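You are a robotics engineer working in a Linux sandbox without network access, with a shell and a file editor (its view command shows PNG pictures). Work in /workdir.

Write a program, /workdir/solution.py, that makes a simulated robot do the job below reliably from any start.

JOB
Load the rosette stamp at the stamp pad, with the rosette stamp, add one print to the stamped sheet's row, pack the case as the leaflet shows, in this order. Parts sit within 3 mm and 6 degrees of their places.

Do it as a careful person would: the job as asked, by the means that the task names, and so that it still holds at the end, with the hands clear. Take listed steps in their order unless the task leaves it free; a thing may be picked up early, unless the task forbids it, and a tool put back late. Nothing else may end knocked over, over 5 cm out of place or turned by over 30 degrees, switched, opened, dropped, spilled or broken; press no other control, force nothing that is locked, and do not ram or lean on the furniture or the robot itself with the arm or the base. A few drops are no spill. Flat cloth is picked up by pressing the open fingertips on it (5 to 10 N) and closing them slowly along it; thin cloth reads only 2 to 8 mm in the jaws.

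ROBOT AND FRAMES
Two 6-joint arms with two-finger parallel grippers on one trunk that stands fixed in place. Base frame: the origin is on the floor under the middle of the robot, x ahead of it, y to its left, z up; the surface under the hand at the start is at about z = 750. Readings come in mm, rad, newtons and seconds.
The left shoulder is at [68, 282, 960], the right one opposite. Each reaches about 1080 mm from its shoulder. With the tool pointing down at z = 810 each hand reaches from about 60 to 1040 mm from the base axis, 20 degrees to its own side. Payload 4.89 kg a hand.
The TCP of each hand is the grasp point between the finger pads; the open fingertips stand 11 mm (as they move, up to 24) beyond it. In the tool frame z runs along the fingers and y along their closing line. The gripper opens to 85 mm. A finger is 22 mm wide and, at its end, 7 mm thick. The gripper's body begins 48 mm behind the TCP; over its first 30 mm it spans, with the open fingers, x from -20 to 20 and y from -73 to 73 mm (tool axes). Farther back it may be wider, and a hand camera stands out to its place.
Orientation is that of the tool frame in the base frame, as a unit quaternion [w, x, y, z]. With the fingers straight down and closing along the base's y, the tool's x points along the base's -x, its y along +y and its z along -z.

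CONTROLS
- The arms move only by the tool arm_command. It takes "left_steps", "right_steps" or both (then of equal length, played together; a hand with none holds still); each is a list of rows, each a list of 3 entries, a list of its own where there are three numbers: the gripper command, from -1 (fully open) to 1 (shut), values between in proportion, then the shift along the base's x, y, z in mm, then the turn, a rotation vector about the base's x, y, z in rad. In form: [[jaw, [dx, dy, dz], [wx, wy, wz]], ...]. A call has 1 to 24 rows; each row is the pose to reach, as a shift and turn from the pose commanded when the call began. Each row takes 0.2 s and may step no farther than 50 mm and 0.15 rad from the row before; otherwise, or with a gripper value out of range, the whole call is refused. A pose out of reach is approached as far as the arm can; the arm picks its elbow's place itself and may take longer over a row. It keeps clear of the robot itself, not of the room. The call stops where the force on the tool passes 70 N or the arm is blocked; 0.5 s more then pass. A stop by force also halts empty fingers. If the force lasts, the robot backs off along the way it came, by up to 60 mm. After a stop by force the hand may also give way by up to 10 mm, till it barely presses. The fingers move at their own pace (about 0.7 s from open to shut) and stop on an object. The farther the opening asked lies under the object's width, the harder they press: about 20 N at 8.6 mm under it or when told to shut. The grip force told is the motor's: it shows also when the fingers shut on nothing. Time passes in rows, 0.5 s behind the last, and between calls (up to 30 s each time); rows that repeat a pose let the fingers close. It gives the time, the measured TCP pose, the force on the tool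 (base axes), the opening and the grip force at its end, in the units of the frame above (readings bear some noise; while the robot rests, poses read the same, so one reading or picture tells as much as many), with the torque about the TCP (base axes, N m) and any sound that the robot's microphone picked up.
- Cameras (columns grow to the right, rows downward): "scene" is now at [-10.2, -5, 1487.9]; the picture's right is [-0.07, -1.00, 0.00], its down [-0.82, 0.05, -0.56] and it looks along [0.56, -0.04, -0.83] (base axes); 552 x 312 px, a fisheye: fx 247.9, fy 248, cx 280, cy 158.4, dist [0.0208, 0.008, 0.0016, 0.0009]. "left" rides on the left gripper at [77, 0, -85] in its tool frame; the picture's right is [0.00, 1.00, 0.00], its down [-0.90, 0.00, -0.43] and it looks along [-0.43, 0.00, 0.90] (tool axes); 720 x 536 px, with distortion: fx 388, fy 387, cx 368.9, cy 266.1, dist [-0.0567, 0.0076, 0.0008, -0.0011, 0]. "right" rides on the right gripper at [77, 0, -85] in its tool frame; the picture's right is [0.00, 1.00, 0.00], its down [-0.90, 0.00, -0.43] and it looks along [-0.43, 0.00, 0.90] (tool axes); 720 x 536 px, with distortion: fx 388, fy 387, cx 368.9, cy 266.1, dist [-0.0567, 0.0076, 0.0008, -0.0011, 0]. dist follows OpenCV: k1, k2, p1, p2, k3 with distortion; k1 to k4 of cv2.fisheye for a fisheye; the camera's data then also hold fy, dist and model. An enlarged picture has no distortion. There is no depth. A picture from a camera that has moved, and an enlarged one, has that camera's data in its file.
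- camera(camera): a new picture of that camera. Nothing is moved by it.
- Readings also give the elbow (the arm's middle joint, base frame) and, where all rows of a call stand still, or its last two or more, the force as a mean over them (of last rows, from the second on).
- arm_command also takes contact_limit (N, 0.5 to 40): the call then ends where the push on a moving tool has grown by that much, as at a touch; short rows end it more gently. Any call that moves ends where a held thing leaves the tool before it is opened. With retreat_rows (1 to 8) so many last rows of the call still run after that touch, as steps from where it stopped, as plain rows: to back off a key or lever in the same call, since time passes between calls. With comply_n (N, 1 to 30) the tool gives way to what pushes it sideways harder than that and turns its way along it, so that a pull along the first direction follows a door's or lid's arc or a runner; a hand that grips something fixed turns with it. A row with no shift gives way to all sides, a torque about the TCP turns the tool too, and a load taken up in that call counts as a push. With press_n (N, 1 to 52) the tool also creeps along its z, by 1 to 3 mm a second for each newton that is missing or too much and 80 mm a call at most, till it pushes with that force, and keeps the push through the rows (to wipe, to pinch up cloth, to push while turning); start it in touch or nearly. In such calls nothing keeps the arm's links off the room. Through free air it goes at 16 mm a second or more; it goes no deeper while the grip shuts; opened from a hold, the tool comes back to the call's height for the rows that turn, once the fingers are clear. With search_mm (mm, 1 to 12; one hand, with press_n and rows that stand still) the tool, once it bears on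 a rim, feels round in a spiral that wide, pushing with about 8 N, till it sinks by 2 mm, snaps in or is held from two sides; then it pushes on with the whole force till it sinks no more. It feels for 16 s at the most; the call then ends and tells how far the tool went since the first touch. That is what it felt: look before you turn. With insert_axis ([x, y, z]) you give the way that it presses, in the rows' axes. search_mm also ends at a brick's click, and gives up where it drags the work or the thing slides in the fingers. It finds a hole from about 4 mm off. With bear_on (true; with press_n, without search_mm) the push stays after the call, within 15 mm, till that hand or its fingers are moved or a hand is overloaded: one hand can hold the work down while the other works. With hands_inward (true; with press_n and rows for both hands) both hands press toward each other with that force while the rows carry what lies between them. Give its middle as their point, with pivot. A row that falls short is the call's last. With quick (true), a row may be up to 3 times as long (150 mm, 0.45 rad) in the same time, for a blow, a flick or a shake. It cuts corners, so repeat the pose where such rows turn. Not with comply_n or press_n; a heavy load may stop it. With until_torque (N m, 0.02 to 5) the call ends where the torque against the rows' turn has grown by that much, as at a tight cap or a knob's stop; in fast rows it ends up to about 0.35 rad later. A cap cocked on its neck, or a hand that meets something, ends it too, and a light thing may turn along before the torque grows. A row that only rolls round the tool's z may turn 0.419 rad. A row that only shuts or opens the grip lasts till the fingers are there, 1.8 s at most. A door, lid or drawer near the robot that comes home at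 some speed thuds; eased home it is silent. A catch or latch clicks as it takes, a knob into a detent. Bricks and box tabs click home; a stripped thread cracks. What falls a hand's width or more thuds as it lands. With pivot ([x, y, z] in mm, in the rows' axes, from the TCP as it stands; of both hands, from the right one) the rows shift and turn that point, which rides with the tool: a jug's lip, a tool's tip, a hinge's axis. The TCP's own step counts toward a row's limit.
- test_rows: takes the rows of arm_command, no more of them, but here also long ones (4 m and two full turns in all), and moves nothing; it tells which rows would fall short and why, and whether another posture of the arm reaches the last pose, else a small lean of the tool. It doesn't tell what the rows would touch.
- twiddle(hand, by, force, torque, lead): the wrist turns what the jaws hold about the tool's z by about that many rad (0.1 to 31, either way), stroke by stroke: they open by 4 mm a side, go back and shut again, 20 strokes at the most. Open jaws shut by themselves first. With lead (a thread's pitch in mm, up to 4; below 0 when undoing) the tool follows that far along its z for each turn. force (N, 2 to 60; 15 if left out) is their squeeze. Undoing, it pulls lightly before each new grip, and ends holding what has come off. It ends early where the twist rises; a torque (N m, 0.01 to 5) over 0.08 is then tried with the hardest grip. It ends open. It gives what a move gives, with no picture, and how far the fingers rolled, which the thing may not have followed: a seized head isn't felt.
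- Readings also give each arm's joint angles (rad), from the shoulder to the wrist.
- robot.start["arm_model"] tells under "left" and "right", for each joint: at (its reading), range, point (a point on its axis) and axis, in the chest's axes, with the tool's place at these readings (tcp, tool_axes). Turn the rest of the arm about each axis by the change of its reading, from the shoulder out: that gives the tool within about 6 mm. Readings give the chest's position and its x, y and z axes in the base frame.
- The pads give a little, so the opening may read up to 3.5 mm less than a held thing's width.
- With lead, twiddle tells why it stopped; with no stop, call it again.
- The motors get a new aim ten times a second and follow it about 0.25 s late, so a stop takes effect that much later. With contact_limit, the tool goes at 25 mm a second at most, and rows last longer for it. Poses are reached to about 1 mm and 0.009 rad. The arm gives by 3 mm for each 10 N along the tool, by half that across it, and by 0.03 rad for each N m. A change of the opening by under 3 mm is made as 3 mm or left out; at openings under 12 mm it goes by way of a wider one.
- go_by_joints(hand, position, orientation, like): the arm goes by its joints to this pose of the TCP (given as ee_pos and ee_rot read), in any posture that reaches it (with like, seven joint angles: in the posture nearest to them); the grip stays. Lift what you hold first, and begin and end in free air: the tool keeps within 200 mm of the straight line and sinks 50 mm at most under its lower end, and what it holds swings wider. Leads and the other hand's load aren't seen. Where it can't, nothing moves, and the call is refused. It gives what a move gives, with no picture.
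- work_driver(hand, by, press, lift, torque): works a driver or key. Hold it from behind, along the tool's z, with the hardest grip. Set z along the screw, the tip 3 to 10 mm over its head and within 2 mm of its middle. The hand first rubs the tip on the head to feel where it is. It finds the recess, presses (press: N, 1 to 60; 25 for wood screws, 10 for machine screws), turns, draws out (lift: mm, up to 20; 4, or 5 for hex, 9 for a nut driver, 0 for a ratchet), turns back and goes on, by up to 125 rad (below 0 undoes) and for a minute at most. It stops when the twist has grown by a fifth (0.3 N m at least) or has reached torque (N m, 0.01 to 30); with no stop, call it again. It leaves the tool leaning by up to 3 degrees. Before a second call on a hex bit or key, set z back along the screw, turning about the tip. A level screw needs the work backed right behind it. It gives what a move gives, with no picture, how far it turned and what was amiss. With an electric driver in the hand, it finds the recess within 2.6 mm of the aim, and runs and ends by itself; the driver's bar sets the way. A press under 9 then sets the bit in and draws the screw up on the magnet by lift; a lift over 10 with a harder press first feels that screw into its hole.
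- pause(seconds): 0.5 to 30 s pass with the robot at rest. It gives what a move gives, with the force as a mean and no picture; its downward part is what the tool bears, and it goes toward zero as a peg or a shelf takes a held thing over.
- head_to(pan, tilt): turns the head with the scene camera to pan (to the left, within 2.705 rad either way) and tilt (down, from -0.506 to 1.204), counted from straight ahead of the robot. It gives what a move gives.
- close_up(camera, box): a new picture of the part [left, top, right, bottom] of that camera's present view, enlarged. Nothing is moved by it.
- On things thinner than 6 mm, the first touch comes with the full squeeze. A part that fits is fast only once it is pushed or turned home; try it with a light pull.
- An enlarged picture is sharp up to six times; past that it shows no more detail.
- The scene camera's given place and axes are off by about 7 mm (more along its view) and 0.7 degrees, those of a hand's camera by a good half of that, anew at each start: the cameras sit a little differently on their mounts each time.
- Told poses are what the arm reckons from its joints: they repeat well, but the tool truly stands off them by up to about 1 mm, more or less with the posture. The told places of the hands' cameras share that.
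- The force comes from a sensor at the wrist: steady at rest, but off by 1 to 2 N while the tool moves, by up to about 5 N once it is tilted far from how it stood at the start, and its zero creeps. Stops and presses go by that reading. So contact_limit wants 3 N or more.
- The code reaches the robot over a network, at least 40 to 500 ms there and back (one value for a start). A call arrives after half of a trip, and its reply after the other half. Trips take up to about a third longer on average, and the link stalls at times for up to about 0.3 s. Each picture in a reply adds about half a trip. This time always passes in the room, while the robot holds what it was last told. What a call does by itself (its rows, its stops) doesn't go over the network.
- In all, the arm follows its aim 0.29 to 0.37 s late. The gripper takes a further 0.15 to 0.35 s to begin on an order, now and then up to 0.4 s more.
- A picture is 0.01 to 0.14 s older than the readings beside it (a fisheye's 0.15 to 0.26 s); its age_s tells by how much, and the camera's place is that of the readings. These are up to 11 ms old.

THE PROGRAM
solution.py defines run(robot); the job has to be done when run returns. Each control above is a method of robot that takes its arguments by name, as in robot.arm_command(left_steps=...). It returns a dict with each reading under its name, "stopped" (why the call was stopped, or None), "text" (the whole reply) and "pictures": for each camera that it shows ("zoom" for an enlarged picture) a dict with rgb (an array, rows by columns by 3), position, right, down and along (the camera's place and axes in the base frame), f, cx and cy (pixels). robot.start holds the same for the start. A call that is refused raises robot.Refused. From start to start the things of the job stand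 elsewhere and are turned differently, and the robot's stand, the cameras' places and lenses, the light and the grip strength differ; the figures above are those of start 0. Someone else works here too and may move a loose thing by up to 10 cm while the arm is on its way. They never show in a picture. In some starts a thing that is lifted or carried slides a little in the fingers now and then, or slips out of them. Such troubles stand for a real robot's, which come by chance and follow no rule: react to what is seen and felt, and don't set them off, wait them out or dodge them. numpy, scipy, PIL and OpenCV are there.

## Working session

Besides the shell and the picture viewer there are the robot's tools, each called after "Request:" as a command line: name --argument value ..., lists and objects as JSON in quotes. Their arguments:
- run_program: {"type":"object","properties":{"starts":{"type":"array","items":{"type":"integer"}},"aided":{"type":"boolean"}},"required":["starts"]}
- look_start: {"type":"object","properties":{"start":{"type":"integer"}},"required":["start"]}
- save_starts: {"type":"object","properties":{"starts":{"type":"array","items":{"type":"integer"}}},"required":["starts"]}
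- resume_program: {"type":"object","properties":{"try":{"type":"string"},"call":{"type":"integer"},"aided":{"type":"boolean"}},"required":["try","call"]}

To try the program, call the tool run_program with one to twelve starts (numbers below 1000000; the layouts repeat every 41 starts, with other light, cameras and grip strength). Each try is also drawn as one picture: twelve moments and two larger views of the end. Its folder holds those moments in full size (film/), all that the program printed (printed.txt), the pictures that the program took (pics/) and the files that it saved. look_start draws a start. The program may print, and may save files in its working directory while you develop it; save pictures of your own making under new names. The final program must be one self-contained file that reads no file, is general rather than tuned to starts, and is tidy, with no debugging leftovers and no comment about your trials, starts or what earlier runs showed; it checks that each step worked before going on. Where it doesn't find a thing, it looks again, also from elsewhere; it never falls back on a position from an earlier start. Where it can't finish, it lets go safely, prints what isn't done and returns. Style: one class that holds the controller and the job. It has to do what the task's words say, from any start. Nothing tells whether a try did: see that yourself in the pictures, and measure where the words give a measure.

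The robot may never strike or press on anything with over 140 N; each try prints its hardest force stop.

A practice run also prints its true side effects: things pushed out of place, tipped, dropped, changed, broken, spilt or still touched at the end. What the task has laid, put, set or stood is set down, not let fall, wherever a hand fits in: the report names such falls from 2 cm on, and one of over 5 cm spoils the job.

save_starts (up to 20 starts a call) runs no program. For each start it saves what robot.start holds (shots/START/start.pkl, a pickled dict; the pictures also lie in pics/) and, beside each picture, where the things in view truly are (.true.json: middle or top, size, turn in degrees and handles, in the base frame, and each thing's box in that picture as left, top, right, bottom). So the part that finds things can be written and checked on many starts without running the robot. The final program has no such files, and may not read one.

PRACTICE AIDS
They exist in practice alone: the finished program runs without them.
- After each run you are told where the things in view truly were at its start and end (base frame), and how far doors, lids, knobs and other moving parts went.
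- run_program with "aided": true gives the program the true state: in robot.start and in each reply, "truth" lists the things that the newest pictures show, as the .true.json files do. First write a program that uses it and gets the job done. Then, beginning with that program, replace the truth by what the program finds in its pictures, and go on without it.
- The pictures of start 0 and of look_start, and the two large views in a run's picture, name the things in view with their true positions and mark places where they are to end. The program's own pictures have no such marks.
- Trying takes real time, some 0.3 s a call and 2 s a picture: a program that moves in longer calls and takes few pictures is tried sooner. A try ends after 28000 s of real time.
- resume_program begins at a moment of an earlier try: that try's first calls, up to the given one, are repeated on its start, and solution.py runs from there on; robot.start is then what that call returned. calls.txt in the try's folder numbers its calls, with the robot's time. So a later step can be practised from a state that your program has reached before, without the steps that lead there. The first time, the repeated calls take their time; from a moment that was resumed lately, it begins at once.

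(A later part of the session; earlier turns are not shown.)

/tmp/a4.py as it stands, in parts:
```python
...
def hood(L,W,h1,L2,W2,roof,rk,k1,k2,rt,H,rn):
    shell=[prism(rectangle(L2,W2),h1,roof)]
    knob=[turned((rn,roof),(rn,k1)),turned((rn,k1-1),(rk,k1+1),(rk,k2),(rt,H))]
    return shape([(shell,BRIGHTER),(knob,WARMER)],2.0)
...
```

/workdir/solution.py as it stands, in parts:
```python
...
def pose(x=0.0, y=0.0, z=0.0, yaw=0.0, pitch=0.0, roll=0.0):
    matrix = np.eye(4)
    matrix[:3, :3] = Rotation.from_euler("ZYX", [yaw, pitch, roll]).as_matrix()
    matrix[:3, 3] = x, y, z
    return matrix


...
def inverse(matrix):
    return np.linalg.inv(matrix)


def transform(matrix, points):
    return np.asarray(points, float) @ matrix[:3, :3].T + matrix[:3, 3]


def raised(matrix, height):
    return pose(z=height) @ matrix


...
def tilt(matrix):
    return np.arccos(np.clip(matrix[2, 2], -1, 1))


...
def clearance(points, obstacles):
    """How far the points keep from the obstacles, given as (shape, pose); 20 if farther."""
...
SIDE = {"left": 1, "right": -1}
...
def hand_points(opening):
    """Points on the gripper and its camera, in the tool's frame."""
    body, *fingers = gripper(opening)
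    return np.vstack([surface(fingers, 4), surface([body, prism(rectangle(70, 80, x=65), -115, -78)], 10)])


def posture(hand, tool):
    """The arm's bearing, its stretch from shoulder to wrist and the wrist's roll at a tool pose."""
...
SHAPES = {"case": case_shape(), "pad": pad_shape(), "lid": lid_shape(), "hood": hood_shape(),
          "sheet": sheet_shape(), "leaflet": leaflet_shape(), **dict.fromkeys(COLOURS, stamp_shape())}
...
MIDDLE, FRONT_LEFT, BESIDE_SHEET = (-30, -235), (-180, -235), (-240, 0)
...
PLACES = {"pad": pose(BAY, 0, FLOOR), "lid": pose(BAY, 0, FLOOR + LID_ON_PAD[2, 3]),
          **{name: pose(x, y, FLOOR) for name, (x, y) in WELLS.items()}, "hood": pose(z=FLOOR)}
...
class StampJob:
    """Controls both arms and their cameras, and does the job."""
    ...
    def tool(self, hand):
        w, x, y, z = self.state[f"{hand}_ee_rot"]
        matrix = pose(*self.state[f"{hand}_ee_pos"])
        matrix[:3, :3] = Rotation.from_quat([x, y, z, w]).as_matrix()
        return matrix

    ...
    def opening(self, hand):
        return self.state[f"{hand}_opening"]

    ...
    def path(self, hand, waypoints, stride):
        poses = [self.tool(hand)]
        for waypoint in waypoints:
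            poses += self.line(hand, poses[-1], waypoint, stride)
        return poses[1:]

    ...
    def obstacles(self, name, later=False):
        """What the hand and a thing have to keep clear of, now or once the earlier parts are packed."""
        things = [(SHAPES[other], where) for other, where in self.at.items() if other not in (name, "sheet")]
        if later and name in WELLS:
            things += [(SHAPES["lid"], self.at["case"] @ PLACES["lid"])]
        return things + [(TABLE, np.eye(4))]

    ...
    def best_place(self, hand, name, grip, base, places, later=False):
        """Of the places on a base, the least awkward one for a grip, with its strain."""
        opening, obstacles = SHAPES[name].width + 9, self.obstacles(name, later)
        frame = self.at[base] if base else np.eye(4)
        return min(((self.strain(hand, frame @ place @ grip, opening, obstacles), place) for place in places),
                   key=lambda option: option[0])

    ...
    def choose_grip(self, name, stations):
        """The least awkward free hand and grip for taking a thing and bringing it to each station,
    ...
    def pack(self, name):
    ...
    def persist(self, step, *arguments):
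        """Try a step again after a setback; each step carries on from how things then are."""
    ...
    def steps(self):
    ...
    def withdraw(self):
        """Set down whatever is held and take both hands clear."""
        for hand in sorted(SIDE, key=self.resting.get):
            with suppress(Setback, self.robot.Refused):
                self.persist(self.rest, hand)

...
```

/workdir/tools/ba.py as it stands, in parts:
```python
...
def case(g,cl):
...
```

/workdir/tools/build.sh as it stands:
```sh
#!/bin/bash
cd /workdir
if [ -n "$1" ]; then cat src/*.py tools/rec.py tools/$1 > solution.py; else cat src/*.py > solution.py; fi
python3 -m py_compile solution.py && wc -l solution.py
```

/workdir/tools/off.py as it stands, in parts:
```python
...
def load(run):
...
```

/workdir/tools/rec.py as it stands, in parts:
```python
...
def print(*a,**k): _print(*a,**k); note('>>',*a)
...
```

Request:
run_program --starts '[1055,1056,1048,1057,1038,1043]' --aided true

```text
start 1055: the program crashed; ended at 1406 s after 636 calls; force stops 0; side effects: none; picture: runs/046_start1055/film.png
truly, at the start (base frame, mm): rosette stamp middle [874.0, 88.0, 763.0], turned -118.0 degrees; stamp pad middle [812.0, 180.0, 757.0], turned -85.0 degrees; stamped sheet middle [772.0, -91.0, 750.0], its own corners [[624.0, 15.0, 750.0], [623.0, -195.0, 750.0], [920.0, -196.0, 750.0], [921.0, 14.0, 750.0]], 100% lying open; stamp case middle [558.0, -347.0, 756.0], turned -64.0 degrees; stamp pad lid middle [811.0, 180.0, 758.0], turned -85.0 degrees; star stamp middle [791.0, 91.0, 763.0], turned -80.0 degrees; heart stamp middle [880.0, -235.0, 767.0], turned -61.0 degrees; sun stamp middle [878.0, -282.0, 767.0], turned -97.0 degrees; moon stamp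 middle [881.0, -323.0, 767.0], turned -67.0 degrees; flower stamp middle [838.0, -237.0, 767.0], turned -61.0 degrees; arrow stamp middle [835.0, -324.0, 767.0], turned -78.0 degrees; clear hood middle [730.0, -338.0, 778.0], turned -95.0 degrees; drop stamp middle [838.0, -367.0, 767.0], turned -112.0 degrees; leaf stamp middle [833.0, -285.0, 767.0], turned -64.0 degrees; invoice middle [705.0, -575.0, 750.0], its own corners [[596.0, -507.0, 750.0], [604.0, -655.0, 750.0], [814.0, -644.0, 750.0], [806.0, -496.0, 750.0]], 100% lying open; tick stamp middle [882.0, -369.0, 767.0], turned -91.0 degrees
truly, at the end (base frame, mm): stamp pad middle [531.0, -289.0, 763.0], turned -66.0 degrees; stamped sheet middle [772.0, -91.0, 750.0], its own corners [[624.0, 15.0, 750.0], [623.0, -195.0, 750.0], [920.0, -196.0, 750.0], [921.0, 14.0, 750.0]], 100% lying open; stamp case middle [559.0, -348.0, 756.0], turned -65.0 degrees; stamp pad lid middle [582.0, 89.0, 756.0], turned -23.0 degrees; clear hood middle [730.0, -338.0, 778.0], turned -95.0 degrees; rocker blotter middle [630.0, -765.0, 778.0], turned -84.0 degrees
truly, parts that move: red ink pad lid turns from 0 (shut) to 125 (open) degrees: -0 at the start, -0 to -0 on the way, -0 at the end
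Trying again: the lid cannot be brought to its place in this grip.
Trying again: the lid cannot be brought to its place in this grip.
Trying again: the lid does not go into its place.
Trying again: the lid cannot be brought to its place in this grip.
Trying again: the lid cannot be brought to its place in this grip.
Trying again: the lid cannot be brought to its place in this grip.
Trying again: the lid cannot be brought to its place in this grip.
Trying again: the lid cannot be brought to its place in this grip.
Trying again: the lid does not go into its place.
Traceback (most recent call last):
  File "solution.py", line 1525, in run
    job.persist(job.pack, "lid")
    ~~~~~~~~~~~^^^^^^^^^^^^^^^^^
  File "solution.py", line 1452, in persist
    return step(*arguments)
  File "solution.py", line 1425, in pack
    self.put(hand, *station)
    ~~~~~~~~^^^^^^^^^^^^^^^^
  File "solution.py", line 1234, in put
    seat = self.hover(hand, base, places)
  File "solution.py", line 1514, in hovered
    seat = hover(hand, *a)
  File "solution.py", line 1205, in hover
    raise Setback(f"the {load.name} cannot be brought to its place in this grip")
<run_path>.Setback: the lid cannot be brought to its place in this grip

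start 1056: the program ran to its end; ended at 630 s after 276 calls; force stops 0; side effects: none; picture: runs/046_start1056/film.png
truly, at the start (base frame, mm): rosette stamp middle [676.0, 139.0, 763.0], turned -101.0 degrees; stamp pad middle [762.0, 176.0, 757.0], turned -82.0 degrees; stamped sheet middle [672.0, -91.0, 750.0], its own corners [[524.0, 15.0, 750.0], [523.0, -195.0, 750.0], [820.0, -196.0, 750.0], [821.0, 14.0, 750.0]], 100% lying open; stamp case middle [445.0, -333.0, 756.0], turned 49.0 degrees; stamp pad lid middle [761.0, 176.0, 758.0], turned -82.0 degrees; star stamp middle [618.0, 114.0, 763.0], turned -71.0 degrees; heart stamp middle [768.0, -294.0, 767.0], turned -57.0 degrees; sun stamp middle [768.0, -341.0, 767.0], turned -93.0 degrees; moon stamp middle [775.0, -382.0, 767.0], turned -63.0 degrees; flower stamp middle [725.0, -299.0, 767.0], turned -57.0 degrees; arrow stamp middle [729.0, -386.0, 767.0], turned -73.0 degrees; clear hood middle [627.0, -348.0, 778.0], turned -90.0 degrees; drop stamp middle [735.0, -429.0, 767.0], turned -108.0 degrees; leaf stamp middle [724.0, -348.0, 767.0], turned -60.0 degrees; tick stamp middle [778.0, -428.0, 767.0], turned -87.0 degrees; picture stamp tray middle [751.0, -363.0, 756.0], turned -86.0 degrees
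truly, at the end (base frame, mm): stamp pad middle [400.0, -385.0, 763.0], turned 49.0 degrees; stamped sheet middle [672.0, -91.0, 750.0], its own corners [[524.0, 15.0, 750.0], [523.0, -195.0, 750.0], [820.0, -196.0, 750.0], [821.0, 14.0, 750.0]], 100% lying open; stamp case middle [445.0, -333.0, 756.0], turned 49.0 degrees; stamp pad lid middle [401.0, -385.0, 764.0], turned 49.0 degrees; flower stamp middle [725.0, -299.0, 767.0], turned -57.0 degrees; clear hood middle [627.0, -348.0, 778.0], turned -90.0 degrees; rocker blotter middle [530.0, -765.0, 778.0], turned -84.0 degrees; phrase stamp middle [630.0, -735.0, 794.0], turned -95.0 degrees; invoice middle [605.0, -575.0, 750.0], its own corners [[496.0, -507.0, 750.0], [504.0, -654.0, 750.0], [714.0, -644.0, 750.0], [706.0, -496.0, 750.0]], 100% lying open; phrase stamp wheel middle [630.0, -739.0, 762.0], turned to 0.0 degrees (shut 0.0, open 270.0)
truly, parts that move: red ink pad lid turns from 0 (shut) to 125 (open) degrees: -0 at the start, -0 to -0 on the way, -0 at the end; phrase stamp wheel turns from 0 (shut) to 270 (open) degrees: 0 at the start, 0 to 0 on the way, 0 at the end; pre-inked stamp top slides from 0 (shut) to 8 (open) mm: -0 at the start, -0 to -0 on the way, -0 at the end
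[-0.2, -1.9, 0.5] 0.7N -> [0.2, 0.6, 2.0] 0.4N seen [0.7, 1.0, 1.2] 0.00 true pad [-0.0, -0.6, 13.0] lid [0.6, 0.1, 15.0]
[-1.7, -2.2, 1.8] 1.0N -> [0.5, 0.3, 2.9] 0.4N seen [0.8, -0.9, 0.8] 0.00 true pad [0.6, -1.4, 13.0] lid [0.5, -1.4, 14.0]
[0.2, -1.1, 2.6] -0.3N -> [-0.6, -0.4, 3.5] -0.4N seen [0.1, -1.0, 0.8] 0.00 true pad [-0.8, -1.3, 13.0] lid [-0.1, -0.6, 14.0]

start 1048: the program ran to its end; ended at 710 s after 300 calls; force stops 0; side effects: none; picture: runs/046_start1048/film.png
truly, at the start (base frame, mm): rosette stamp middle [875.0, 140.0, 763.0], turned -143.0 degrees; stamp pad middle [779.0, 210.0, 757.0], turned -81.0 degrees; stamped sheet middle [772.0, -41.0, 750.0], its own corners [[624.0, 65.0, 750.0], [623.0, -145.0, 750.0], [920.0, -146.0, 750.0], [921.0, 64.0, 750.0]], 100% lying open; stamp case middle [600.0, -310.0, 756.0], turned 92.0 degrees; stamp pad lid middle [778.0, 210.0, 758.0], turned -81.0 degrees; star stamp middle [759.0, 93.0, 763.0], turned -31.0 degrees; heart stamp middle [877.0, -208.0, 767.0], turned -61.0 degrees; sun stamp middle [874.0, -254.0, 767.0], turned -97.0 degrees; moon stamp middle [877.0, -296.0, 767.0], turned -68.0 degrees; flower stamp middle [834.0, -210.0, 767.0], turned -61.0 degrees; arrow stamp middle [831.0, -297.0, 767.0], turned -78.0 degrees; clear hood middle [726.0, -295.0, 778.0], turned -86.0 degrees; drop stamp middle [834.0, -340.0, 767.0], turned -112.0 degrees; invoice middle [705.0, -525.0, 750.0], its own corners [[596.0, -457.0, 750.0], [604.0, -605.0, 750.0], [814.0, -594.0, 750.0], [806.0, -446.0, 750.0]], 100% lying open; tick stamp middle [877.0, -342.0, 767.0], turned -91.0 degrees; leaf stamp middle [829.0, -258.0, 767.0], turned -64.0 degrees
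truly, at the end (base frame, mm): rosette stamp middle [875.0, 140.0, 763.0], turned -143.0 degrees; stamp pad middle [600.0, -378.0, 763.0], turned 92.0 degrees; stamped sheet middle [772.0, -41.0, 750.0], its own corners [[624.0, 65.0, 750.0], [623.0, -145.0, 750.0], [920.0, -146.0, 750.0], [921.0, 64.0, 750.0]], 100% lying open; stamp case middle [600.0, -310.0, 756.0], turned 92.0 degrees; stamp pad lid middle [601.0, -377.0, 764.0], turned 92.0 degrees; star stamp middle [759.0, 93.0, 763.0], turned -31.0 degrees; heart stamp middle [877.0, -208.0, 767.0], turned -61.0 degrees; sun stamp middle [874.0, -254.0, 767.0], turned -97.0 degrees; moon stamp middle [877.0, -296.0, 767.0], turned -68.0 degrees; flower stamp middle [834.0, -210.0, 767.0], turned -61.0 degrees; arrow stamp middle [831.0, -297.0, 767.0], turned -78.0 degrees; clear hood middle [726.0, -295.0, 778.0], turned -86.0 degrees; rocker blotter middle [630.0, -715.0, 778.0], turned -84.0 degrees
truly, parts that move: red ink pad lid turns from 0 (shut) to 125 (open) degrees: -0 at the start, -0 to -0 on the way, -0 at the end
[-0.2, -2.3, 1.0] 1.1N -> [0.3, 0.9, 1.9] -0.1N seen [0.4, 0.6, 0.9] 0.00 true pad [1.0, -0.4, 13.0] lid [1.0, 0.1, 14.0]
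Trying again: the lid does not sit right.
[0.6, -2.8, 0.8] 1.1N -> [0.2, 0.5, 1.8] 0.3N seen [0.0, 0.7, 0.8] 0.00 true pad [0.0, -0.4, 13.0] lid [-0.0, 0.1, 14.0]
[-0.3, -2.3, 0.7] 1.5N -> [0.2, 0.9, 1.6] 0.4N seen [0.3, 1.1, 0.9] 0.00 true pad [0.0, -0.4, 13.0] lid [1.0, 0.1, 14.0]

start 1057: the program ran to its end; ended at 560 s after 243 calls; force stops 0; side effects: none; picture: runs/046_start1057/film.png
truly, at the start (base frame, mm): rosette stamp middle [878.0, 166.0, 763.0], turned -114.0 degrees; stamp pad middle [853.0, 256.0, 757.0], turned -86.0 degrees; stamped sheet middle [772.0, 9.0, 750.0], its own corners [[624.0, 115.0, 750.0], [623.0, -95.0, 750.0], [920.0, -96.0, 750.0], [921.0, 114.0, 750.0]], 100% lying open; stamp case middle [585.0, -237.0, 756.0], turned -82.0 degrees; stamp pad lid middle [852.0, 256.0, 758.0], turned -86.0 degrees; star stamp middle [757.0, 176.0, 763.0], turned 81.0 degrees; heart stamp middle [877.0, -158.0, 767.0], turned -61.0 degrees; sun stamp middle [874.0, -204.0, 767.0], turned -97.0 degrees; moon stamp middle [877.0, -246.0, 767.0], turned -68.0 degrees; flower stamp middle [834.0, -160.0, 767.0], turned -61.0 degrees; arrow stamp middle [831.0, -247.0, 767.0], turned -78.0 degrees; clear hood middle [725.0, -237.0, 778.0], turned 96.0 degrees; invoice middle [705.0, -475.0, 750.0], its own corners [[596.0, -407.0, 750.0], [604.0, -555.0, 750.0], [814.0, -544.0, 750.0], [806.0, -396.0, 750.0]], 100% lying open; leaf stamp middle [829.0, -208.0, 767.0], turned -64.0 degrees; drop stamp middle [834.0, -290.0, 767.0], turned -112.0 degrees
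truly, at the end (base frame, mm): stamp pad middle [577.0, -169.0, 763.0], turned -83.0 degrees; stamped sheet middle [772.0, 9.0, 750.0], its own corners [[624.0, 115.0, 750.0], [623.0, -95.0, 750.0], [920.0, -96.0, 750.0], [921.0, 114.0, 750.0]], 100% lying open; stamp case middle [585.0, -237.0, 756.0], turned -82.0 degrees; stamp pad lid middle [576.0, -169.0, 764.0], turned -83.0 degrees; arrow stamp middle [831.0, -247.0, 767.0], turned -78.0 degrees; clear hood middle [725.0, -237.0, 778.0], turned 96.0 degrees; rocker blotter middle [630.0, -665.0, 778.0], turned -84.0 degrees
truly, parts that move: red ink pad lid turns from 0 (shut) to 125 (open) degrees: -0 at the start, -0 to -0 on the way, -0 at the end
[-0.1, -0.4, 0.7] 1.3N -> [0.1, 0.4, 1.2] 0.7N seen [-0.0, 0.3, 0.8] 0.00 true pad [0.5, -0.5, 13.0] lid [-0.6, 0.1, 14.0]
[-0.1, -1.0, 0.9] 1.3N -> [0.2, 0.1, 1.8] -0.1N seen [0.2, 0.6, 0.8] 0.00 true pad [-0.5, -0.4, 13.0] lid [0.5, 0.9, 14.0]
[-0.9, -0.3, 0.6] 1.4N -> [-0.3, 0.1, 1.0] -0.2N seen [0.0, -0.1, 0.8] 0.00 true pad [-0.5, -0.4, 13.0] lid [-0.6, 0.0, 14.0]

start 1038: the program ran to its end; ended at 566 s after 236 calls; force stops 0; side effects: none; picture: runs/046_start1038/film.png
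truly, at the start (base frame, mm): rosette stamp middle [857.0, 194.0, 763.0], turned -102.0 degrees; stamp pad middle [796.0, 317.0, 757.0], turned -55.0 degrees; stamped sheet middle [722.0, 59.0, 750.0], its own corners [[574.0, 165.0, 750.0], [573.0, -45.0, 750.0], [870.0, -46.0, 750.0], [871.0, 164.0, 750.0]], 100% lying open; stamp case middle [501.0, -215.0, 756.0], turned -92.0 degrees; stamp pad lid middle [795.0, 316.0, 758.0], turned -55.0 degrees; star stamp middle [710.0, 195.0, 763.0], turned -61.0 degrees; heart stamp middle [813.0, -139.0, 767.0], turned -58.0 degrees; sun stamp middle [813.0, -186.0, 767.0], turned -94.0 degrees; moon stamp middle [818.0, -227.0, 767.0], turned -64.0 degrees; flower stamp middle [770.0, -144.0, 767.0], turned -58.0 degrees; arrow stamp middle [773.0, -230.0, 767.0], turned -74.0 degrees; clear hood middle [645.0, -205.0, 778.0], turned -80.0 degrees; drop stamp middle [778.0, -273.0, 767.0], turned -109.0 degrees; leaf stamp middle [768.0, -192.0, 767.0], turned -61.0 degrees; invoice middle [655.0, -425.0, 750.0], its own corners [[546.0, -357.0, 750.0], [554.0, -505.0, 750.0], [764.0, -494.0, 750.0], [756.0, -346.0, 750.0]], 100% lying open; picture stamp tray middle [795.0, -208.0, 756.0], turned -87.0 degrees
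truly, at the end (base frame, mm): stamp pad middle [505.0, -147.0, 763.0], turned -92.0 degrees; stamped sheet middle [722.0, 59.0, 750.0], its own corners [[574.0, 165.0, 750.0], [573.0, -45.0, 750.0], [870.0, -46.0, 750.0], [871.0, 164.0, 750.0]], 100% lying open; stamp case middle [501.0, -215.0, 756.0], turned -92.0 degrees; stamp pad lid middle [504.0, -147.0, 764.0], turned -92.0 degrees; star stamp middle [710.0, 195.0, 763.0], turned -61.0 degrees; flower stamp middle [770.0, -144.0, 767.0], turned -58.0 degrees; arrow stamp middle [773.0, -230.0, 767.0], turned -74.0 degrees; clear hood middle [645.0, -205.0, 778.0], turned -80.0 degrees; rocker blotter middle [580.0, -615.0, 778.0], turned -84.0 degrees; seal press lever middle [620.0, -863.0, 832.0], turned to -0.0 degrees (shut 0.0, open 31.0); seal press die middle [620.0, -807.0, 770.0], slid to -0.0 (shut 0.0, open 4.0); phrase stamp middle [680.0, -585.0, 794.0], turned -95.0 degrees
truly, parts that move: red ink pad lid turns from 0 (shut) to 125 (open) degrees: -0 at the start, -0 to -0 on the way, -0 at the end; phrase stamp wheel turns from 0 (shut) to 270 (open) degrees: 0 at the start, 0 to 0 on the way, 0 at the end; seal press lever turns from 0 (shut) to 31 (open) degrees: -0 at the start, -0 to -0 on the way, -0 at the end; seal press die slides from 0 (shut) to 4 (open) mm: -0 at the start, -0 to -0 on the way, -0 at the end
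[-0.2, -1.2, 0.3] 1.3N -> [0.0, 0.3, 1.1] 0.0N seen [0.3, 0.0, 0.7] 0.00 true pad [0.9, -0.4, 13.0] lid [0.9, 0.1, 14.0]
[-0.2, -1.2, 0.4] 1.6N -> [-0.1, -0.4, 1.4] 0.1N seen [0.2, -0.3, 0.7] 0.00 true pad [-0.1, -0.4, 13.0] lid [0.9, 0.1, 14.0]
[0.3, -0.8, 0.4] 0.5N -> [-0.5, 0.1, 1.3] -0.3N seen [-0.2, -0.3, 0.7] 0.00 true pad [-0.1, -0.4, 13.0] lid [-0.1, 0.0, 14.0]

start 1043: the program ran to its end; ended at 600 s after 260 calls; force stops 0; side effects: none; picture: runs/046_start1043/film.png
truly, at the start (base frame, mm): rosette stamp middle [911.0, 178.0, 763.0], turned -109.0 degrees; stamp pad middle [795.0, 246.0, 757.0], turned -88.0 degrees; stamped sheet middle [772.0, 9.0, 750.0], its own corners [[624.0, 115.0, 750.0], [623.0, -95.0, 750.0], [920.0, -96.0, 750.0], [921.0, 114.0, 750.0]], 100% lying open; stamp case middle [593.0, -261.0, 756.0], turned -91.0 degrees; stamp pad lid middle [794.0, 246.0, 758.0], turned -88.0 degrees; star stamp middle [723.0, 224.0, 763.0], turned -58.0 degrees; heart stamp middle [871.0, -186.0, 767.0], turned -68.0 degrees; sun stamp middle [863.0, -232.0, 767.0], turned -104.0 degrees; moon stamp middle [861.0, -273.0, 767.0], turned -75.0 degrees; flower stamp middle [829.0, -183.0, 767.0], turned -68.0 degrees; arrow stamp middle [815.0, -268.0, 767.0], turned -85.0 degrees; clear hood middle [710.0, -255.0, 778.0], turned -87.0 degrees; invoice middle [705.0, -475.0, 750.0], its own corners [[596.0, -407.0, 750.0], [604.0, -555.0, 750.0], [814.0, -544.0, 750.0], [806.0, -396.0, 750.0]], 100% lying open; drop stamp middle [813.0, -312.0, 767.0], turned -119.0 degrees; leaf stamp middle [818.0, -230.0, 767.0], turned -71.0 degrees; tick stamp middle [856.0, -319.0, 767.0], turned -98.0 degrees
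truly, at the end (base frame, mm): stamp pad middle [596.0, -192.0, 763.0], turned -91.0 degrees; stamped sheet middle [772.0, 9.0, 750.0], its own corners [[624.0, 115.0, 750.0], [623.0, -95.0, 750.0], [920.0, -96.0, 750.0], [921.0, 114.0, 750.0]], 100% lying open; stamp case middle [593.0, -261.0, 756.0], turned -91.0 degrees; stamp pad lid middle [595.0, -193.0, 764.0], turned -91.0 degrees; star stamp middle [723.0, 224.0, 763.0], turned -58.0 degrees; moon stamp middle [861.0, -273.0, 767.0], turned -75.0 degrees; flower stamp middle [829.0, -183.0, 767.0], turned -68.0 degrees; arrow stamp middle [815.0, -268.0, 767.0], turned -85.0 degrees; clear hood middle [710.0, -255.0, 778.0], turned -87.0 degrees; rocker blotter middle [630.0, -665.0, 778.0], turned -84.0 degrees
truly, parts that move: red ink pad lid turns from 0 (shut) to 125 (open) degrees: -0 at the start, -0 to -0 on the way, -0 at the end; phrase stamp wheel turns from 0 (shut) to 270 (open) degrees: 0 at the start, 0 to 0 on the way, 0 at the end
Trying again: the lid slipped out of the fingers.
Trying again: the pad slipped out of the fingers.
[-0.5, -0.8, 0.4] 0.9N -> [-0.1, 0.4, 1.2] -0.6N seen [-0.0, -0.0, 0.8] 0.00 true pad [-0.0, 0.5, 13.0] lid [-0.0, -0.1, 14.0]
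[-0.2, -0.5, 0.2] 1.9N -> [-0.1, 0.2, 0.9] 0.3N seen [0.3, 0.3, 0.8] 0.00 true pad [-0.0, 0.5, 13.0] lid [-0.0, 0.9, 14.0]
[-0.0, -1.5, 0.8] 1.7N -> [-0.2, 0.4, 1.0] 0.4N seen [-0.1, 0.5, 0.8] 0.00 true pad [-1.0, 0.5, 13.0] lid [-0.0, 1.0, 14.0]
```

```bash
cd /workdir; tools/build.sh; grep -n "^FULL_\|^EASY_\|^WRIST_\|FULL_LEAN\b.*=\|^LEANS\|^MIDDLE\|FRONT_LEFT.*=" src/[ab]*.py; grep -n "def posture" -A18 src/*.py | cut -d- -f3-; cat > /tmp/g.py <<'E'
import sys,pickle,numpy as np
sys.path.insert(0,'/workdir')
import solution as S
from solution import *
class R:
    Refused=Exception
    start=pickle.load(open('/workdir/shots/0/start.pkl','rb'))
def job(case,lid,hood):
    j=StampJob(R()); r=np.radians
    j.at['case']=pose(case[0],case[1],750,r(case[2])); j.at['pad']=j.at['case']@PLACES['pad']; j.packed={'pad'}
    j.at['lid']=pose(lid[0],lid[1],750,r(lid[2])); j.at['hood']=pose(hood[0],hood[1],750,r(hood[2]))
    return j
if __name__=='__main__':
  for args in (((559,-348,-65),(582,89,-23),(730,-338,-95)),((445,-333,49),(450,90,49),(627,-348,-90))):
    j=job(*args); j.resting['left']=True
    st=("case",[PLACES['lid']])
    print('choice',j.choose_grip('lid',[st])[0], j.choose_grip('lid',[st])[1][:3,3].round(1))
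    for hand in SIDE:
        for g in SHAPES['lid'].grips:
            t=j.at['case']@PLACES['lid']@g; t0=j.at['lid']@g
            room=clearance(transform(t,hand_points(72)),j.obstacles('lid'))
            a,b=j.best_place(hand,'lid',g,'lid',[np.eye(4)])[0],j.best_place(hand,'lid',g,*st)[0]
            if np.isfinite(a+b): print(hand,g[:3,3].round(1),'lean %.2f'%(np.pi-tilt(g)),'pick %.1f put %.1f'%(a,b),'stretch',round(posture(hand,t)[1]),round(posture(hand,raised(t,50))[1]),'roll %.2f'%posture(hand,t)[2],'room %.2f'%room)
E
python3 /tmp/g.py; ls runs/046_start1055/pics | grep png | sed 's/.png//' | awk -F_ '$1>115 && $1<260' | tr '\n' ' '
```

```text
1496 solution.py
src/b_models.py:8:WRIST_BEHIND, WRIST_ASIDE, WRIST_LINK = 242.0, 133.0, 100.0
src/b_models.py:9:EASY_STRETCH, FULL_STRETCH, WRIST_ROLL, FULL_LEAN = 785.0, 810.0, 2.85, 0.8
src/b_models.py:69:LEANS = (0, 0.25, -0.25, 0.5, -0.5)
src/b_models.py:203:MIDDLE, FRONT_LEFT, BESIDE_SHEET = (-30, -235), (-180, -235), (-240, 0)
src/b_models.py:48:def posture(hand, tool):
    """The arm's bearing, its stretch from shoulder to wrist and the wrist's roll at a tool pose."""
    wrist = tool[:3, 3] - WRIST_BEHIND * tool[:3, 2] - SHOULDER * [1, SIDE[hand], 1]
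    aside = np.arcsin(min(1.0, WRIST_ASIDE / np.linalg.norm(wrist[:2])))
    bearing = np.arctan2(wrist[1], wrist[0]) + SIDE[hand] * aside
    link = np.cross(tool[:3, 2], [-np.sin(bearing), np.cos(bearing), 0])
    link /= np.linalg.norm(link)
    span = wrist - WRIST_LINK * link
    stretch = np.hypot(span[:2] @ [np.cos(bearing), np.sin(bearing)], span[2])
    return bearing, stretch, np.arctan2(-link @ tool[:3, 1], -link @ tool[:3, 0])


# ---------------------------------------------------------------- the things

FLOOR, DECK, BAY, WELL = 5.6, 13.0, -68.0, 14.2
WELLS = {name: (5.6 + 33.0 * (k % 4), 20.0 if k < 4 else -20.0)
         for k, name in enumerate(["rosette", "star", "heart", "sun", "moon", "flower", "arrow"])}
STAMP_HEIGHT, LABEL, PRINT = 27.0, 4.7, 9.0
FELT, HOOD_ROOF = 11.5, 34.3
choice right [51.5  0.  25.3]
left [51.5  0.  25.3] lean 0.00 pick 0.0 put 1.4 stretch 792 798 roll -0.29 room 4.14
left [46.6  0.  27.4] lean 0.25 pick 0.0 put 0.3 stretch 729 733 roll -0.30 room 4.06
left [42.5  0.  28.3] lean 0.45 pick 0.0 put 0.4 stretch 684 686 roll -0.30 room 3.89
left [-51.5   0.   25.3] lean 0.00 pick 0.0 put 0.3 stretch 690 696 roll -0.33 room 4.14
left [-46.6   0.   27.4] lean 0.25 pick 0.0 put 0.3 stretch 759 766 roll -0.29 room 4.06
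right [51.5  0.  25.3] lean 0.00 pick 0.1 put 0.4 stretch 387 399 roll -1.04 room 4.14
right [46.6  0.  27.4] lean 0.25 pick 0.1 put 0.5 stretch 372 382 roll -1.15 room 4.06
right [42.5  0.  28.3] lean 0.45 pick 0.2 put 0.6 stretch 366 374 roll -1.23 room 3.89
right [51.5 -0.  25.3] lean 0.00 pick 0.7 put 0.9 stretch 387 399 roll 2.10 room 4.14
right [46.6  0.  27.4] lean 0.25 pick 0.7 put 0.9 stretch 372 382 roll 1.99 room 4.06
right [42.5  0.  28.3] lean 0.45 pick 0.7 put 0.9 stretch 366 374 roll 1.91 room 3.89
right [-51.5   0.   25.3] lean 0.00 pick 0.7 put 0.8 stretch 370 382 roll 1.90 room 4.14
right [-46.6   0.   27.4] lean 0.25 pick 0.7 put 0.9 stretch 380 392 roll 2.04 room 4.06
right [-42.5   0.   28.3] lean 0.45 pick 0.8 put 1.1 stretch 394 405 roll 2.17 room 3.89
right [-51.5   0.   25.3] lean 0.00 pick 0.2 put 0.5 stretch 370 382 roll -1.24 room 4.14
right [-46.6   0.   27.4] lean 0.25 pick 0.1 put 0.5 stretch 380 392 roll -1.10 room 4.06
right [-42.5   0.   28.3] lean 0.45 pick 0.1 put 0.5 stretch 394 405 roll -0.97 room 3.89
choice right [51.5  0.  25.3]
left [51.5  0.  25.3] lean 0.00 pick 0.2 put 0.8 stretch 744 750 roll 1.81 room 4.14
left [46.6  0.  27.4] lean 0.25 pick 0.3 put 0.9 stretch 772 778 roll 1.90 room 4.06
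left [42.5  0.  28.3] lean 0.45 pick 0.3 put 2.4 stretch 797 802 roll 1.98 room 3.89
left [51.5 -0.  25.3] lean 0.00 pick 0.6 put 0.6 stretch 744 750 roll -1.33 room 4.14
left [46.6  0.  27.4] lean 0.25 pick 0.5 put 0.5 stretch 772 778 roll -1.24 room 4.06
left [42.5  0.  28.3] lean 0.45 pick 0.5 put 2.0 stretch 797 802 roll -1.16 room 3.89
left [-51.5   0.   25.3] lean 0.00 pick 0.5 put 1.4 stretch 790 796 roll -1.21 room 4.14
left [-46.6   0.   27.4] lean 0.25 pick 0.5 put 0.6 stretch 759 765 roll -1.27 room 4.06
left [-42.5   0.   28.3] lean 0.45 pick 0.6 put 0.6 stretch 738 742 roll -1.32 room 3.89
left [-51.5   0.   25.3] lean 0.00 pick 0.3 put 1.7 stretch 790 796 roll 1.93 room 4.14
left [-46.6   0.   27.4] lean 0.25 pick 0.2 put 0.8 stretch 759 765 roll 1.87 room 4.06
left [-42.5   0.   28.3] lean 0.45 pick 0.2 put 0.9 stretch 738 742 roll 1.83 room 3.89
right [51.5  0.  25.3] lean 0.00 pick 0.0 put 0.4 stretch 266 282 roll 1.01 room 4.14
right [46.6  0.  27.4] lean 0.25 pick 0.0 put 0.5 stretch 211 228 roll 1.18 room 4.06
right [42.5  0.  28.3] lean 0.45 pick 0.0 put 0.6 stretch 172 188 roll 1.33 room 3.89
right [-51.5   0.   25.3] lean 0.00 pick 0.0 put 0.5 stretch 188 210 roll 1.31 room 4.14
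right [-46.6   0.   27.4] lean 0.25 pick 0.0 put 0.5 stretch 237 257 roll 1.10 room 4.06
right [-42.5   0.   28.3] lean 0.45 pick 0.0 put 0.5 stretch 279 296 roll 0.94 room 3.89
117_zoom 121_right 122_zoom 126_zoom 128_zoom 134_left 135_zoom 142_left 143_zoom 163_zoom 167_right 168_zoom 170_zoom 172_zoom 174_zoom 180_right 181_zoom 188_zoom 191_zoom 193_zoom 199_left 200_zoom 207_left 208_zoom 228_zoom 231_right 232_zoom 234_zoom 236_zoom 238_zoom 244_right 245_zoom 252_zoom 255_zoom 257_zoom 
```

```bash
cd /workdir && cat > tools/lidtrace.py <<'E'


def run(robot):
    job = StampJob(robot)
    out = open("trace.txt", "w")

    def six(m):
        return m[:3, 3].round(1).tolist(), Rotation.from_matrix(m[:3, :3]).as_rotvec().round(3).tolist()
    for title, *step in job.steps():
        if "print" not in title:
            job.persist(*step)
        if title.startswith("bring"):
            break
    job.persist(job.pack, "pad")
    pick, inspect, feel, hover = job.pick, job.inspect_hold, job.feel, job.hover

    def picked(hand, name, grip):
        job.grip = grip
        print("pick", hand, name, six(grip), file=out, flush=True)
        pick(hand, name, grip)

    def inspected(hand):
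        inspect(hand)
        load = job.held[hand]
        t = [(k["centre"], k.get("tilt"), k.get("foot_top_z")) for k in job.state["truth"] if k["name"] == "stamp pad lid"]
        where = job.tool(hand) @ load.pose
        print("  held", six(job.grip @ load.pose), "est centre", transform(where, [0, 0, 6.3]).round(1), "tilt %.1f" % np.degrees(tilt(where)), "true", t,
              "pad", six(inverse(job.at["case"] @ PLACES["pad"]) @ job.at["pad"]) if "pad" in job.at else None, file=out, flush=True)

    def hovered(hand, *a):
        job.seat = None
        job.seat = hover(hand, *a)
        job.free = np.array(job.state[f"{hand}_ft_force"]), np.array(job.state[f"{hand}_moment"])
        return job.seat

    def felt(hand, *way, **k):
        r = feel(hand, *way, **k)
        if job.held[hand] and getattr(job, "seat", None) is not None:
            R = job.at["case"][:3, :3].T
            print("    feel", (R @ (job.tool(hand) - job.seat)[:3, 3]).round(1), "F", (R @ (job.state[f"{hand}_ft_force"] - job.free[0])).round(1),
                  "M", (R @ (job.state[f"{hand}_moment"] - job.free[1])).round(2), "open", job.opening(hand), r, file=out, flush=True)
        return r
    job.pick, job.inspect_hold, job.feel, job.hover = picked, inspected, felt, hovered
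    for k in range(3):
        try:
            job.pack("lid")
            print("OK", file=out, flush=True)
            job.persist(job.set_aside, "lid", FRONT_LEFT)
        except Setback as e:
            print("SETBACK", e, file=out, flush=True)
    job.withdraw()
E
cat src/*.py tools/lidtrace.py > solution.py; python3 -m py_compile solution.py
```

```text
(no output)
```

Request:
run_program --starts '[1055,1056]' --aided true

```text
start 1055: the program ran to its end; ended at 528 s after 227 calls; force stops 0; side effects: none; picture: runs/047_start1055/film.png
truly, at the start (base frame, mm): rosette stamp middle [874.0, 88.0, 763.0], turned -118.0 degrees; stamp pad middle [812.0, 180.0, 757.0], turned -85.0 degrees; stamped sheet middle [772.0, -91.0, 750.0], its own corners [[624.0, 15.0, 750.0], [623.0, -195.0, 750.0], [920.0, -196.0, 750.0], [921.0, 14.0, 750.0]], 100% lying open; stamp case middle [558.0, -347.0, 756.0], turned -64.0 degrees; stamp pad lid middle [811.0, 180.0, 758.0], turned -85.0 degrees; star stamp middle [791.0, 91.0, 763.0], turned -80.0 degrees; heart stamp middle [880.0, -235.0, 767.0], turned -61.0 degrees; sun stamp middle [878.0, -282.0, 767.0], turned -97.0 degrees; moon stamp middle [881.0, -323.0, 767.0], turned -67.0 degrees; flower stamp middle [838.0, -237.0, 767.0], turned -61.0 degrees; arrow stamp middle [835.0, -324.0, 767.0], turned -78.0 degrees; clear hood middle [730.0, -338.0, 778.0], turned -95.0 degrees; drop stamp middle [838.0, -367.0, 767.0], turned -112.0 degrees; leaf stamp middle [833.0, -285.0, 767.0], turned -64.0 degrees; invoice middle [705.0, -575.0, 750.0], its own corners [[596.0, -507.0, 750.0], [604.0, -655.0, 750.0], [814.0, -644.0, 750.0], [806.0, -496.0, 750.0]], 100% lying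 open; tick stamp middle [882.0, -369.0, 767.0], turned -91.0 degrees
truly, at the end (base frame, mm): stamp pad middle [530.0, -289.0, 763.0], turned -64.0 degrees; stamped sheet middle [772.0, -91.0, 750.0], its own corners [[624.0, 15.0, 750.0], [623.0, -195.0, 750.0], [920.0, -196.0, 750.0], [921.0, 14.0, 750.0]], 100% lying open; stamp case middle [558.0, -347.0, 756.0], turned -65.0 degrees; stamp pad lid middle [554.0, 90.0, 756.0], turned -28.0 degrees; clear hood middle [730.0, -338.0, 778.0], turned -95.0 degrees; rocker blotter middle [630.0, -765.0, 778.0], turned -84.0 degrees
truly, parts that move: red ink pad lid turns from 0 (shut) to 125 (open) degrees: -0 at the start, -0 to -0 on the way, -0 at the end

start 1056: the program ran to its end; ended at 585 s after 251 calls; force stops 0; side effects: none; picture: runs/047_start1056/film.png
truly, at the start (base frame, mm): rosette stamp middle [676.0, 139.0, 763.0], turned -101.0 degrees; stamp pad middle [762.0, 176.0, 757.0], turned -82.0 degrees; stamped sheet middle [672.0, -91.0, 750.0], its own corners [[524.0, 15.0, 750.0], [523.0, -195.0, 750.0], [820.0, -196.0, 750.0], [821.0, 14.0, 750.0]], 100% lying open; stamp case middle [445.0, -333.0, 756.0], turned 49.0 degrees; stamp pad lid middle [761.0, 176.0, 758.0], turned -82.0 degrees; star stamp middle [618.0, 114.0, 763.0], turned -71.0 degrees; heart stamp middle [768.0, -294.0, 767.0], turned -57.0 degrees; sun stamp middle [768.0, -341.0, 767.0], turned -93.0 degrees; moon stamp middle [775.0, -382.0, 767.0], turned -63.0 degrees; flower stamp middle [725.0, -299.0, 767.0], turned -57.0 degrees; arrow stamp middle [729.0, -386.0, 767.0], turned -73.0 degrees; clear hood middle [627.0, -348.0, 778.0], turned -90.0 degrees; drop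 stamp middle [735.0, -429.0, 767.0], turned -108.0 degrees; leaf stamp middle [724.0, -348.0, 767.0], turned -60.0 degrees; tick stamp middle [778.0, -428.0, 767.0], turned -87.0 degrees; picture stamp tray middle [751.0, -363.0, 756.0], turned -86.0 degrees
truly, at the end (base frame, mm): stamp pad middle [400.0, -383.0, 763.0], turned 49.0 degrees; stamped sheet middle [672.0, -91.0, 750.0], its own corners [[524.0, 15.0, 750.0], [523.0, -195.0, 750.0], [820.0, -196.0, 750.0], [821.0, 14.0, 750.0]], 100% lying open; stamp case middle [445.0, -333.0, 756.0], turned 49.0 degrees; stamp pad lid middle [438.0, 90.0, 756.0], turned 50.0 degrees; arrow stamp middle [729.0, -386.0, 767.0], turned -73.0 degrees; clear hood middle [627.0, -348.0, 778.0], turned -90.0 degrees; rocker blotter middle [530.0, -765.0, 778.0], turned -84.0 degrees; phrase stamp middle [630.0, -735.0, 794.0], turned -95.0 degrees; invoice middle [605.0, -575.0, 750.0], its own corners [[496.0, -507.0, 750.0], [504.0, -654.0, 750.0], [714.0, -644.0, 750.0], [706.0, -496.0, 750.0]], 100% lying open; phrase stamp wheel middle [630.0, -739.0, 762.0], turned to 0.0 degrees (shut 0.0, open 270.0)
truly, parts that move: red ink pad lid turns from 0 (shut) to 125 (open) degrees: -0 at the start, -0 to -0 on the way, -0 at the end; phrase stamp wheel turns from 0 (shut) to 270 (open) degrees: 0 at the start, 0 to 0 on the way, 0 at the end; pre-inked stamp top slides from 0 (shut) to 8 (open) mm: -0 at the start, -0 to -0 on the way, -0 at the end
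```

```bash
cd /workdir && tools/build.sh; cut -c1-230 runs/047_start1055/trace.txt | head -60; echo; cut -c1-230 runs/047_start1056/trace.txt | head -40
```

```text
1496 solution.py
pick left lid ([-51.5, 0.0, 25.3], [0.0, 3.142, -0.0])
  held ([-2.5, -1.0, 4.5], [-0.008, -0.047, -0.0]) est centre [ 526.3 -283.4  802.7] tilt 3.1 true [([530.0, -285.0, 797.0], 0, [791.0, 804.0])] pad ([0.5, -0.3, 0.5], [-0.0, 0.0, 0.002])
    feel [ 0.9 -0.3 14.6] F [-0.2  0.5  1.1] M [-0.05 -0.02  0.01] open 63.2 True
  held ([-3.6, -1.8, 5.9], [-0.013, -0.04, -0.006]) est centre [ 526.1 -284.9  800.5] tilt 0.8 true [([530.0, -287.0, 794.0], 3, [785.0, 803.0])] pad ([0.5, -0.3, 0.5], [-0.0, 0.0, 0.002])
    feel [ 1.5 -0.3 16.8] F [-0.7  0.3  2.5] M [-0.03 -0.06  0.04] open 63.2 True
    feel [ 1.6  0.2 16.9] F [-1.  -0.9  2.1] M [ 0.12 -0.1   0.04] open 63.2 True
    feel [ 3.8  0.1 16.8] F [-1.1 -0.8  3.9] M [ 0.19 -0.11  0.03] open 63.2 True
    feel [ 6.   1.4 17. ] F [-0.2 -0.6  2.6] M [ 0.05 -0.05  0.03] open 63.2 True
    feel [ 6.1  1.1 16.9] F [-0.3 -0.2  2.6] M [0.02 0.   0.06] open 63.2 True
SETBACK the lid cannot be brought to its place in this grip
pick left lid ([-51.5, 0.0, 25.3], [0.0, 3.142, -0.0])
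  held ([-2.3, -1.1, 3.4], [0.001, -0.016, -0.008]) est centre [ 526.3 -283.8  802.7] tilt 1.1 true [([530.0, -286.0, 799.0], 0, [792.0, 805.0])] pad ([1.1, 0.4, 0.5], [-0.0, 0.0, -0.014])
    feel [ 1.   0.6 14.9] F [0.4 0.3 1.1] M [-0.09  0.01  0.  ] open 63.2 True
  held ([-2.9, -1.5, 4.4], [-0.001, -0.02, -0.01]) est centre [ 526.5 -285.4  800.1] tilt 0.3 true [([530.0, -288.0, 795.0], 1, [788.0, 802.0])] pad ([1.1, 0.4, 0.5], [-0.0, 0.0, -0.014])
    feel [ 1.7  0.6 15.6] F [-0.1  0.2  1.3] M [-0.01 -0.07  0.01] open 63.2 True
    feel [ 0.5  0.6 15.6] F [-1.   0.7  2.2] M [-0.1  -0.09 -0.02] open 63.2 True
    feel [ 0.3 -0.1 15.8] F [-0.1  0.   0.9] M [-0.02 -0.05 -0.01] open 63.2 True
    feel [ 1.6 -0.4 15.9] F [-0.2  0.5  1.5] M [-0.07 -0.07  0.01] open 63.2 True
    feel [ 0.5  0.6 15.9] F [-0.4  0.1  1.1] M [-0.01 -0.06 -0.  ] open 63.2 True
SETBACK the lid cannot be brought to its place in this grip
pick right pad ([-0.0, 0.0, 22.5], [0.0, 3.142, 0.0])
  held ([-0.1, -0.1, 0.1], [-0.007, -0.002, -0.006]) est centre [ 527.7 -284.4  798.1] tilt 0.3 true [([548.0, 91.0, 756.0], 0, [750.0, 763.0])] pad None
    feel [0.3 0.4 1.3] F [-0.2  0.1  0.9] M [ 0.   -0.    0.01] open 60.4 True
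pick left lid ([-51.5, 0.0, 25.3], [0.0, 3.142, -0.0])
  held ([-3.0, -1.4, 5.5], [-0.008, -0.061, -0.003]) est centre [ 526.5 -283.   804.2] tilt 3.8 true [([530.0, -285.0, 798.0], 0, [791.0, 804.0])] pad ([0.6, 0.1, 0.4], [-0.0, 0.0, 0.003])
    feel [ 1.1  0.2 16. ] F [ 0.3 -0.8  2. ] M [ 0.14  0.02 -0.01] open 63.2 True
  held ([-4.7, -2.2, 8.1], [-0.015, -0.066, -0.007]) est centre [ 525.9 -284.7  800.6] tilt 0.5 true [([531.0, -287.0, 791.0], 4, [782.0, 801.0])] pad ([0.6, 0.1, 0.4], [-0.0, 0.0, 0.003])
    feel [ 1.5 -0.1 18.2] F [0.5 0.3 0.9] M [-0.01  0.02  0.01] open 63.2 True
    feel [ 2.6 -0.8 18.2] F [-0.7  1.   1.6] M [-0.01 -0.04  0.02] open 63.2 True
    feel [ 4.1 -1.4 18.3] F [-1.2  1.   4.1] M [-0.02 -0.05  0.04] open 63.2 True
    feel [ 6.1 -1.5 17.2] F [-0.8  1.5  5.2] M [-0.   -0.03  0.04] open 63.2 True
    feel [ 7.2 -1.8 17.2] F [0.1 0.7 3.1] M [ 0.   -0.    0.01] open 63.2 True
SETBACK the lid cannot be brought to its place in this grip

pick left lid ([51.5, 0.0, 25.3], [0.0, 3.142, 0.0])
  held ([-0.8, 0.1, 0.2], [-0.007, 0.008, 0.001]) est centre [ 399.5 -383.9  799.2] tilt 0.6 true [([401.0, -384.0, 798.0], 0, [791.0, 805.0])] pad ([0.4, -0.3, 0.8], [-0.0, 0.001, 0.005])
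    feel [ 0.5 -2.1  4.2] F [ 0.1 -0.   1.6] M [ 0.01 -0.01 -0.01] open 63.2 True
  held ([-1.0, 0.6, 1.6], [-0.008, 0.048, 0.0]) est centre [ 400.1 -384.2  800.3] tilt 2.4 true [([402.0, -384.0, 800.0], 2, [791.0, 809.0])] pad ([0.4, -0.3, 0.8], [-0.0, 0.001, 0.005])
    feel [-0.2 -2.4  3.8] F [ 0.3 -1.2  2. ] M [0.15 0.02 0.02] open 63.2 True
    feel [ 0.6 -2.4  0.4] F [ 0.4 -0.8  1.8] M [ 0.11  0.07 -0.  ] open 63.2 True
    feel [-0.5  1.3  1.5] F [ 0.7 -1.5  0.8] M [0.13 0.06 0.04] open 63.2 False
OK
pick right lid ([51.5, 0.0, 25.3], [0.0, 3.142, 0.0])
  held ([-0.5, 0.6, -0.3], [0.002, 0.005, -0.006]) est centre [437.3  89.7 798.2] tilt 0.1 true [([438.0, 90.0, 797.0], 0, [791.0, 804.0])] pad ([0.4, -0.3, 0.8], [-0.0, 0.001, 0.005])
    feel [-0.1  0.2  1.3] F [ 0.1 -0.2  1.3] M [0.06 0.12 0.01] open 63.2 True
pick right pad ([-0.0, 0.0, 22.5], [0.0, 3.142, 0.0])
  held ([0.2, 0.3, 0.2], [0.006, 0.003, -0.004]) est centre [ 398.3 -383.5  799.4] tilt 0.0 true [([438.0, 91.0, 756.0], 0, [750.0, 763.0])] pad None
    feel [ 0.3 -0.   1.6] F [0.2 0.2 1.1] M [-0.06  0.03  0.02] open 60.4 True
pick left lid ([51.5, 0.0, 25.3], [0.0, 3.142, 0.0])
  held ([-0.7, 0.4, -0.8], [-0.003, -0.005, 0.001]) est centre [ 400.8 -384.7  798.3] tilt 0.2 true [([402.0, -385.0, 798.0], 0, [791.0, 804.0])] pad ([0.8, 0.5, 1.0], [-0.0, 0.0, -0.0])
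    feel [-0.1 -1.2  0.7] F [-0.2  1.1  1.8] M [-0.14 -0.03  0.  ] open 63.2 True
    feel [-0.3  0.4  1.7] F [-0.5  0.2  0.5] M [-0.06 -0.07  0.01] open 63.2 False
OK
pick right lid ([51.5, 0.0, 25.3], [0.0, 3.142, 0.0])
  held ([-0.4, 0.3, -0.2], [0.003, 0.002, 0.002]) est centre [437.6  90.2 798.5] tilt 0.2 true [([439.0, 90.0, 797.0], 0, [791.0, 804.0])] pad ([0.8, 0.5, 1.0], [-0.0, 0.0, -0.0])
    feel [ 0.4 -0.3  1.4] F [0.3 0.1 1.1] M [-0.    0.09  0.01] open 63.2 True
pick left lid ([51.5, 0.0, 25.3], [0.0, 3.142, 0.0])
  held ([-1.1, 0.2, -0.2], [0.001, -0.002, 0.005]) est centre [ 398.5 -385.1  797.6] tilt 0.1 true [([400.0, -385.0, 797.0], 0, [791.0, 804.0])] pad ([0.9, 0.1, 0.9], [-0.0, 0.001, 0.003])
    feel [-0.1 -1.4  3.4] F [-0.3  0.1  1.2] M [-0.04 -0.05  0.02] open 63.2 True
  held ([-1.4, 0.1, -0.4], [0.0, -0.002, 0.003]) est centre [ 399.3 -384.6  798.4] tilt 0.4 true [([401.0, -384.0, 798.0], 0, [791.0, 805.0])] pad ([0.9, 0.1, 0.9], [-0.0, 0.001, 0.003])
    feel [-0.2 -1.8  0.9] F [0.5 0.6 1.9] M [-0.1   0.06  0.02] open 63.2 True
    feel [0.3 0.6 1.8] F [0.7 0.2 0.7] M [-0.05  0.1   0.  ] open 63.2 False
OK
pick right lid ([51.5, 0.0, 25.3], [0.0, 3.142, 0.0])
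  held ([-0.6, 0.3, 0.0], [0.006, 0.002, 0.005]) est centre [437.   90.5 798.7] tilt 0.3 true [([438.0, 90.0, 798.0], 0, [791.0, 805.0])] pad ([0.9, 0.1, 0.9], [-0.0, 0.001, 0.003])
    feel [-0.1 -0.1  1.1] F [-0.3  0.2  1.7] M [0.01 0.02 0.03] open 63.2 True
```

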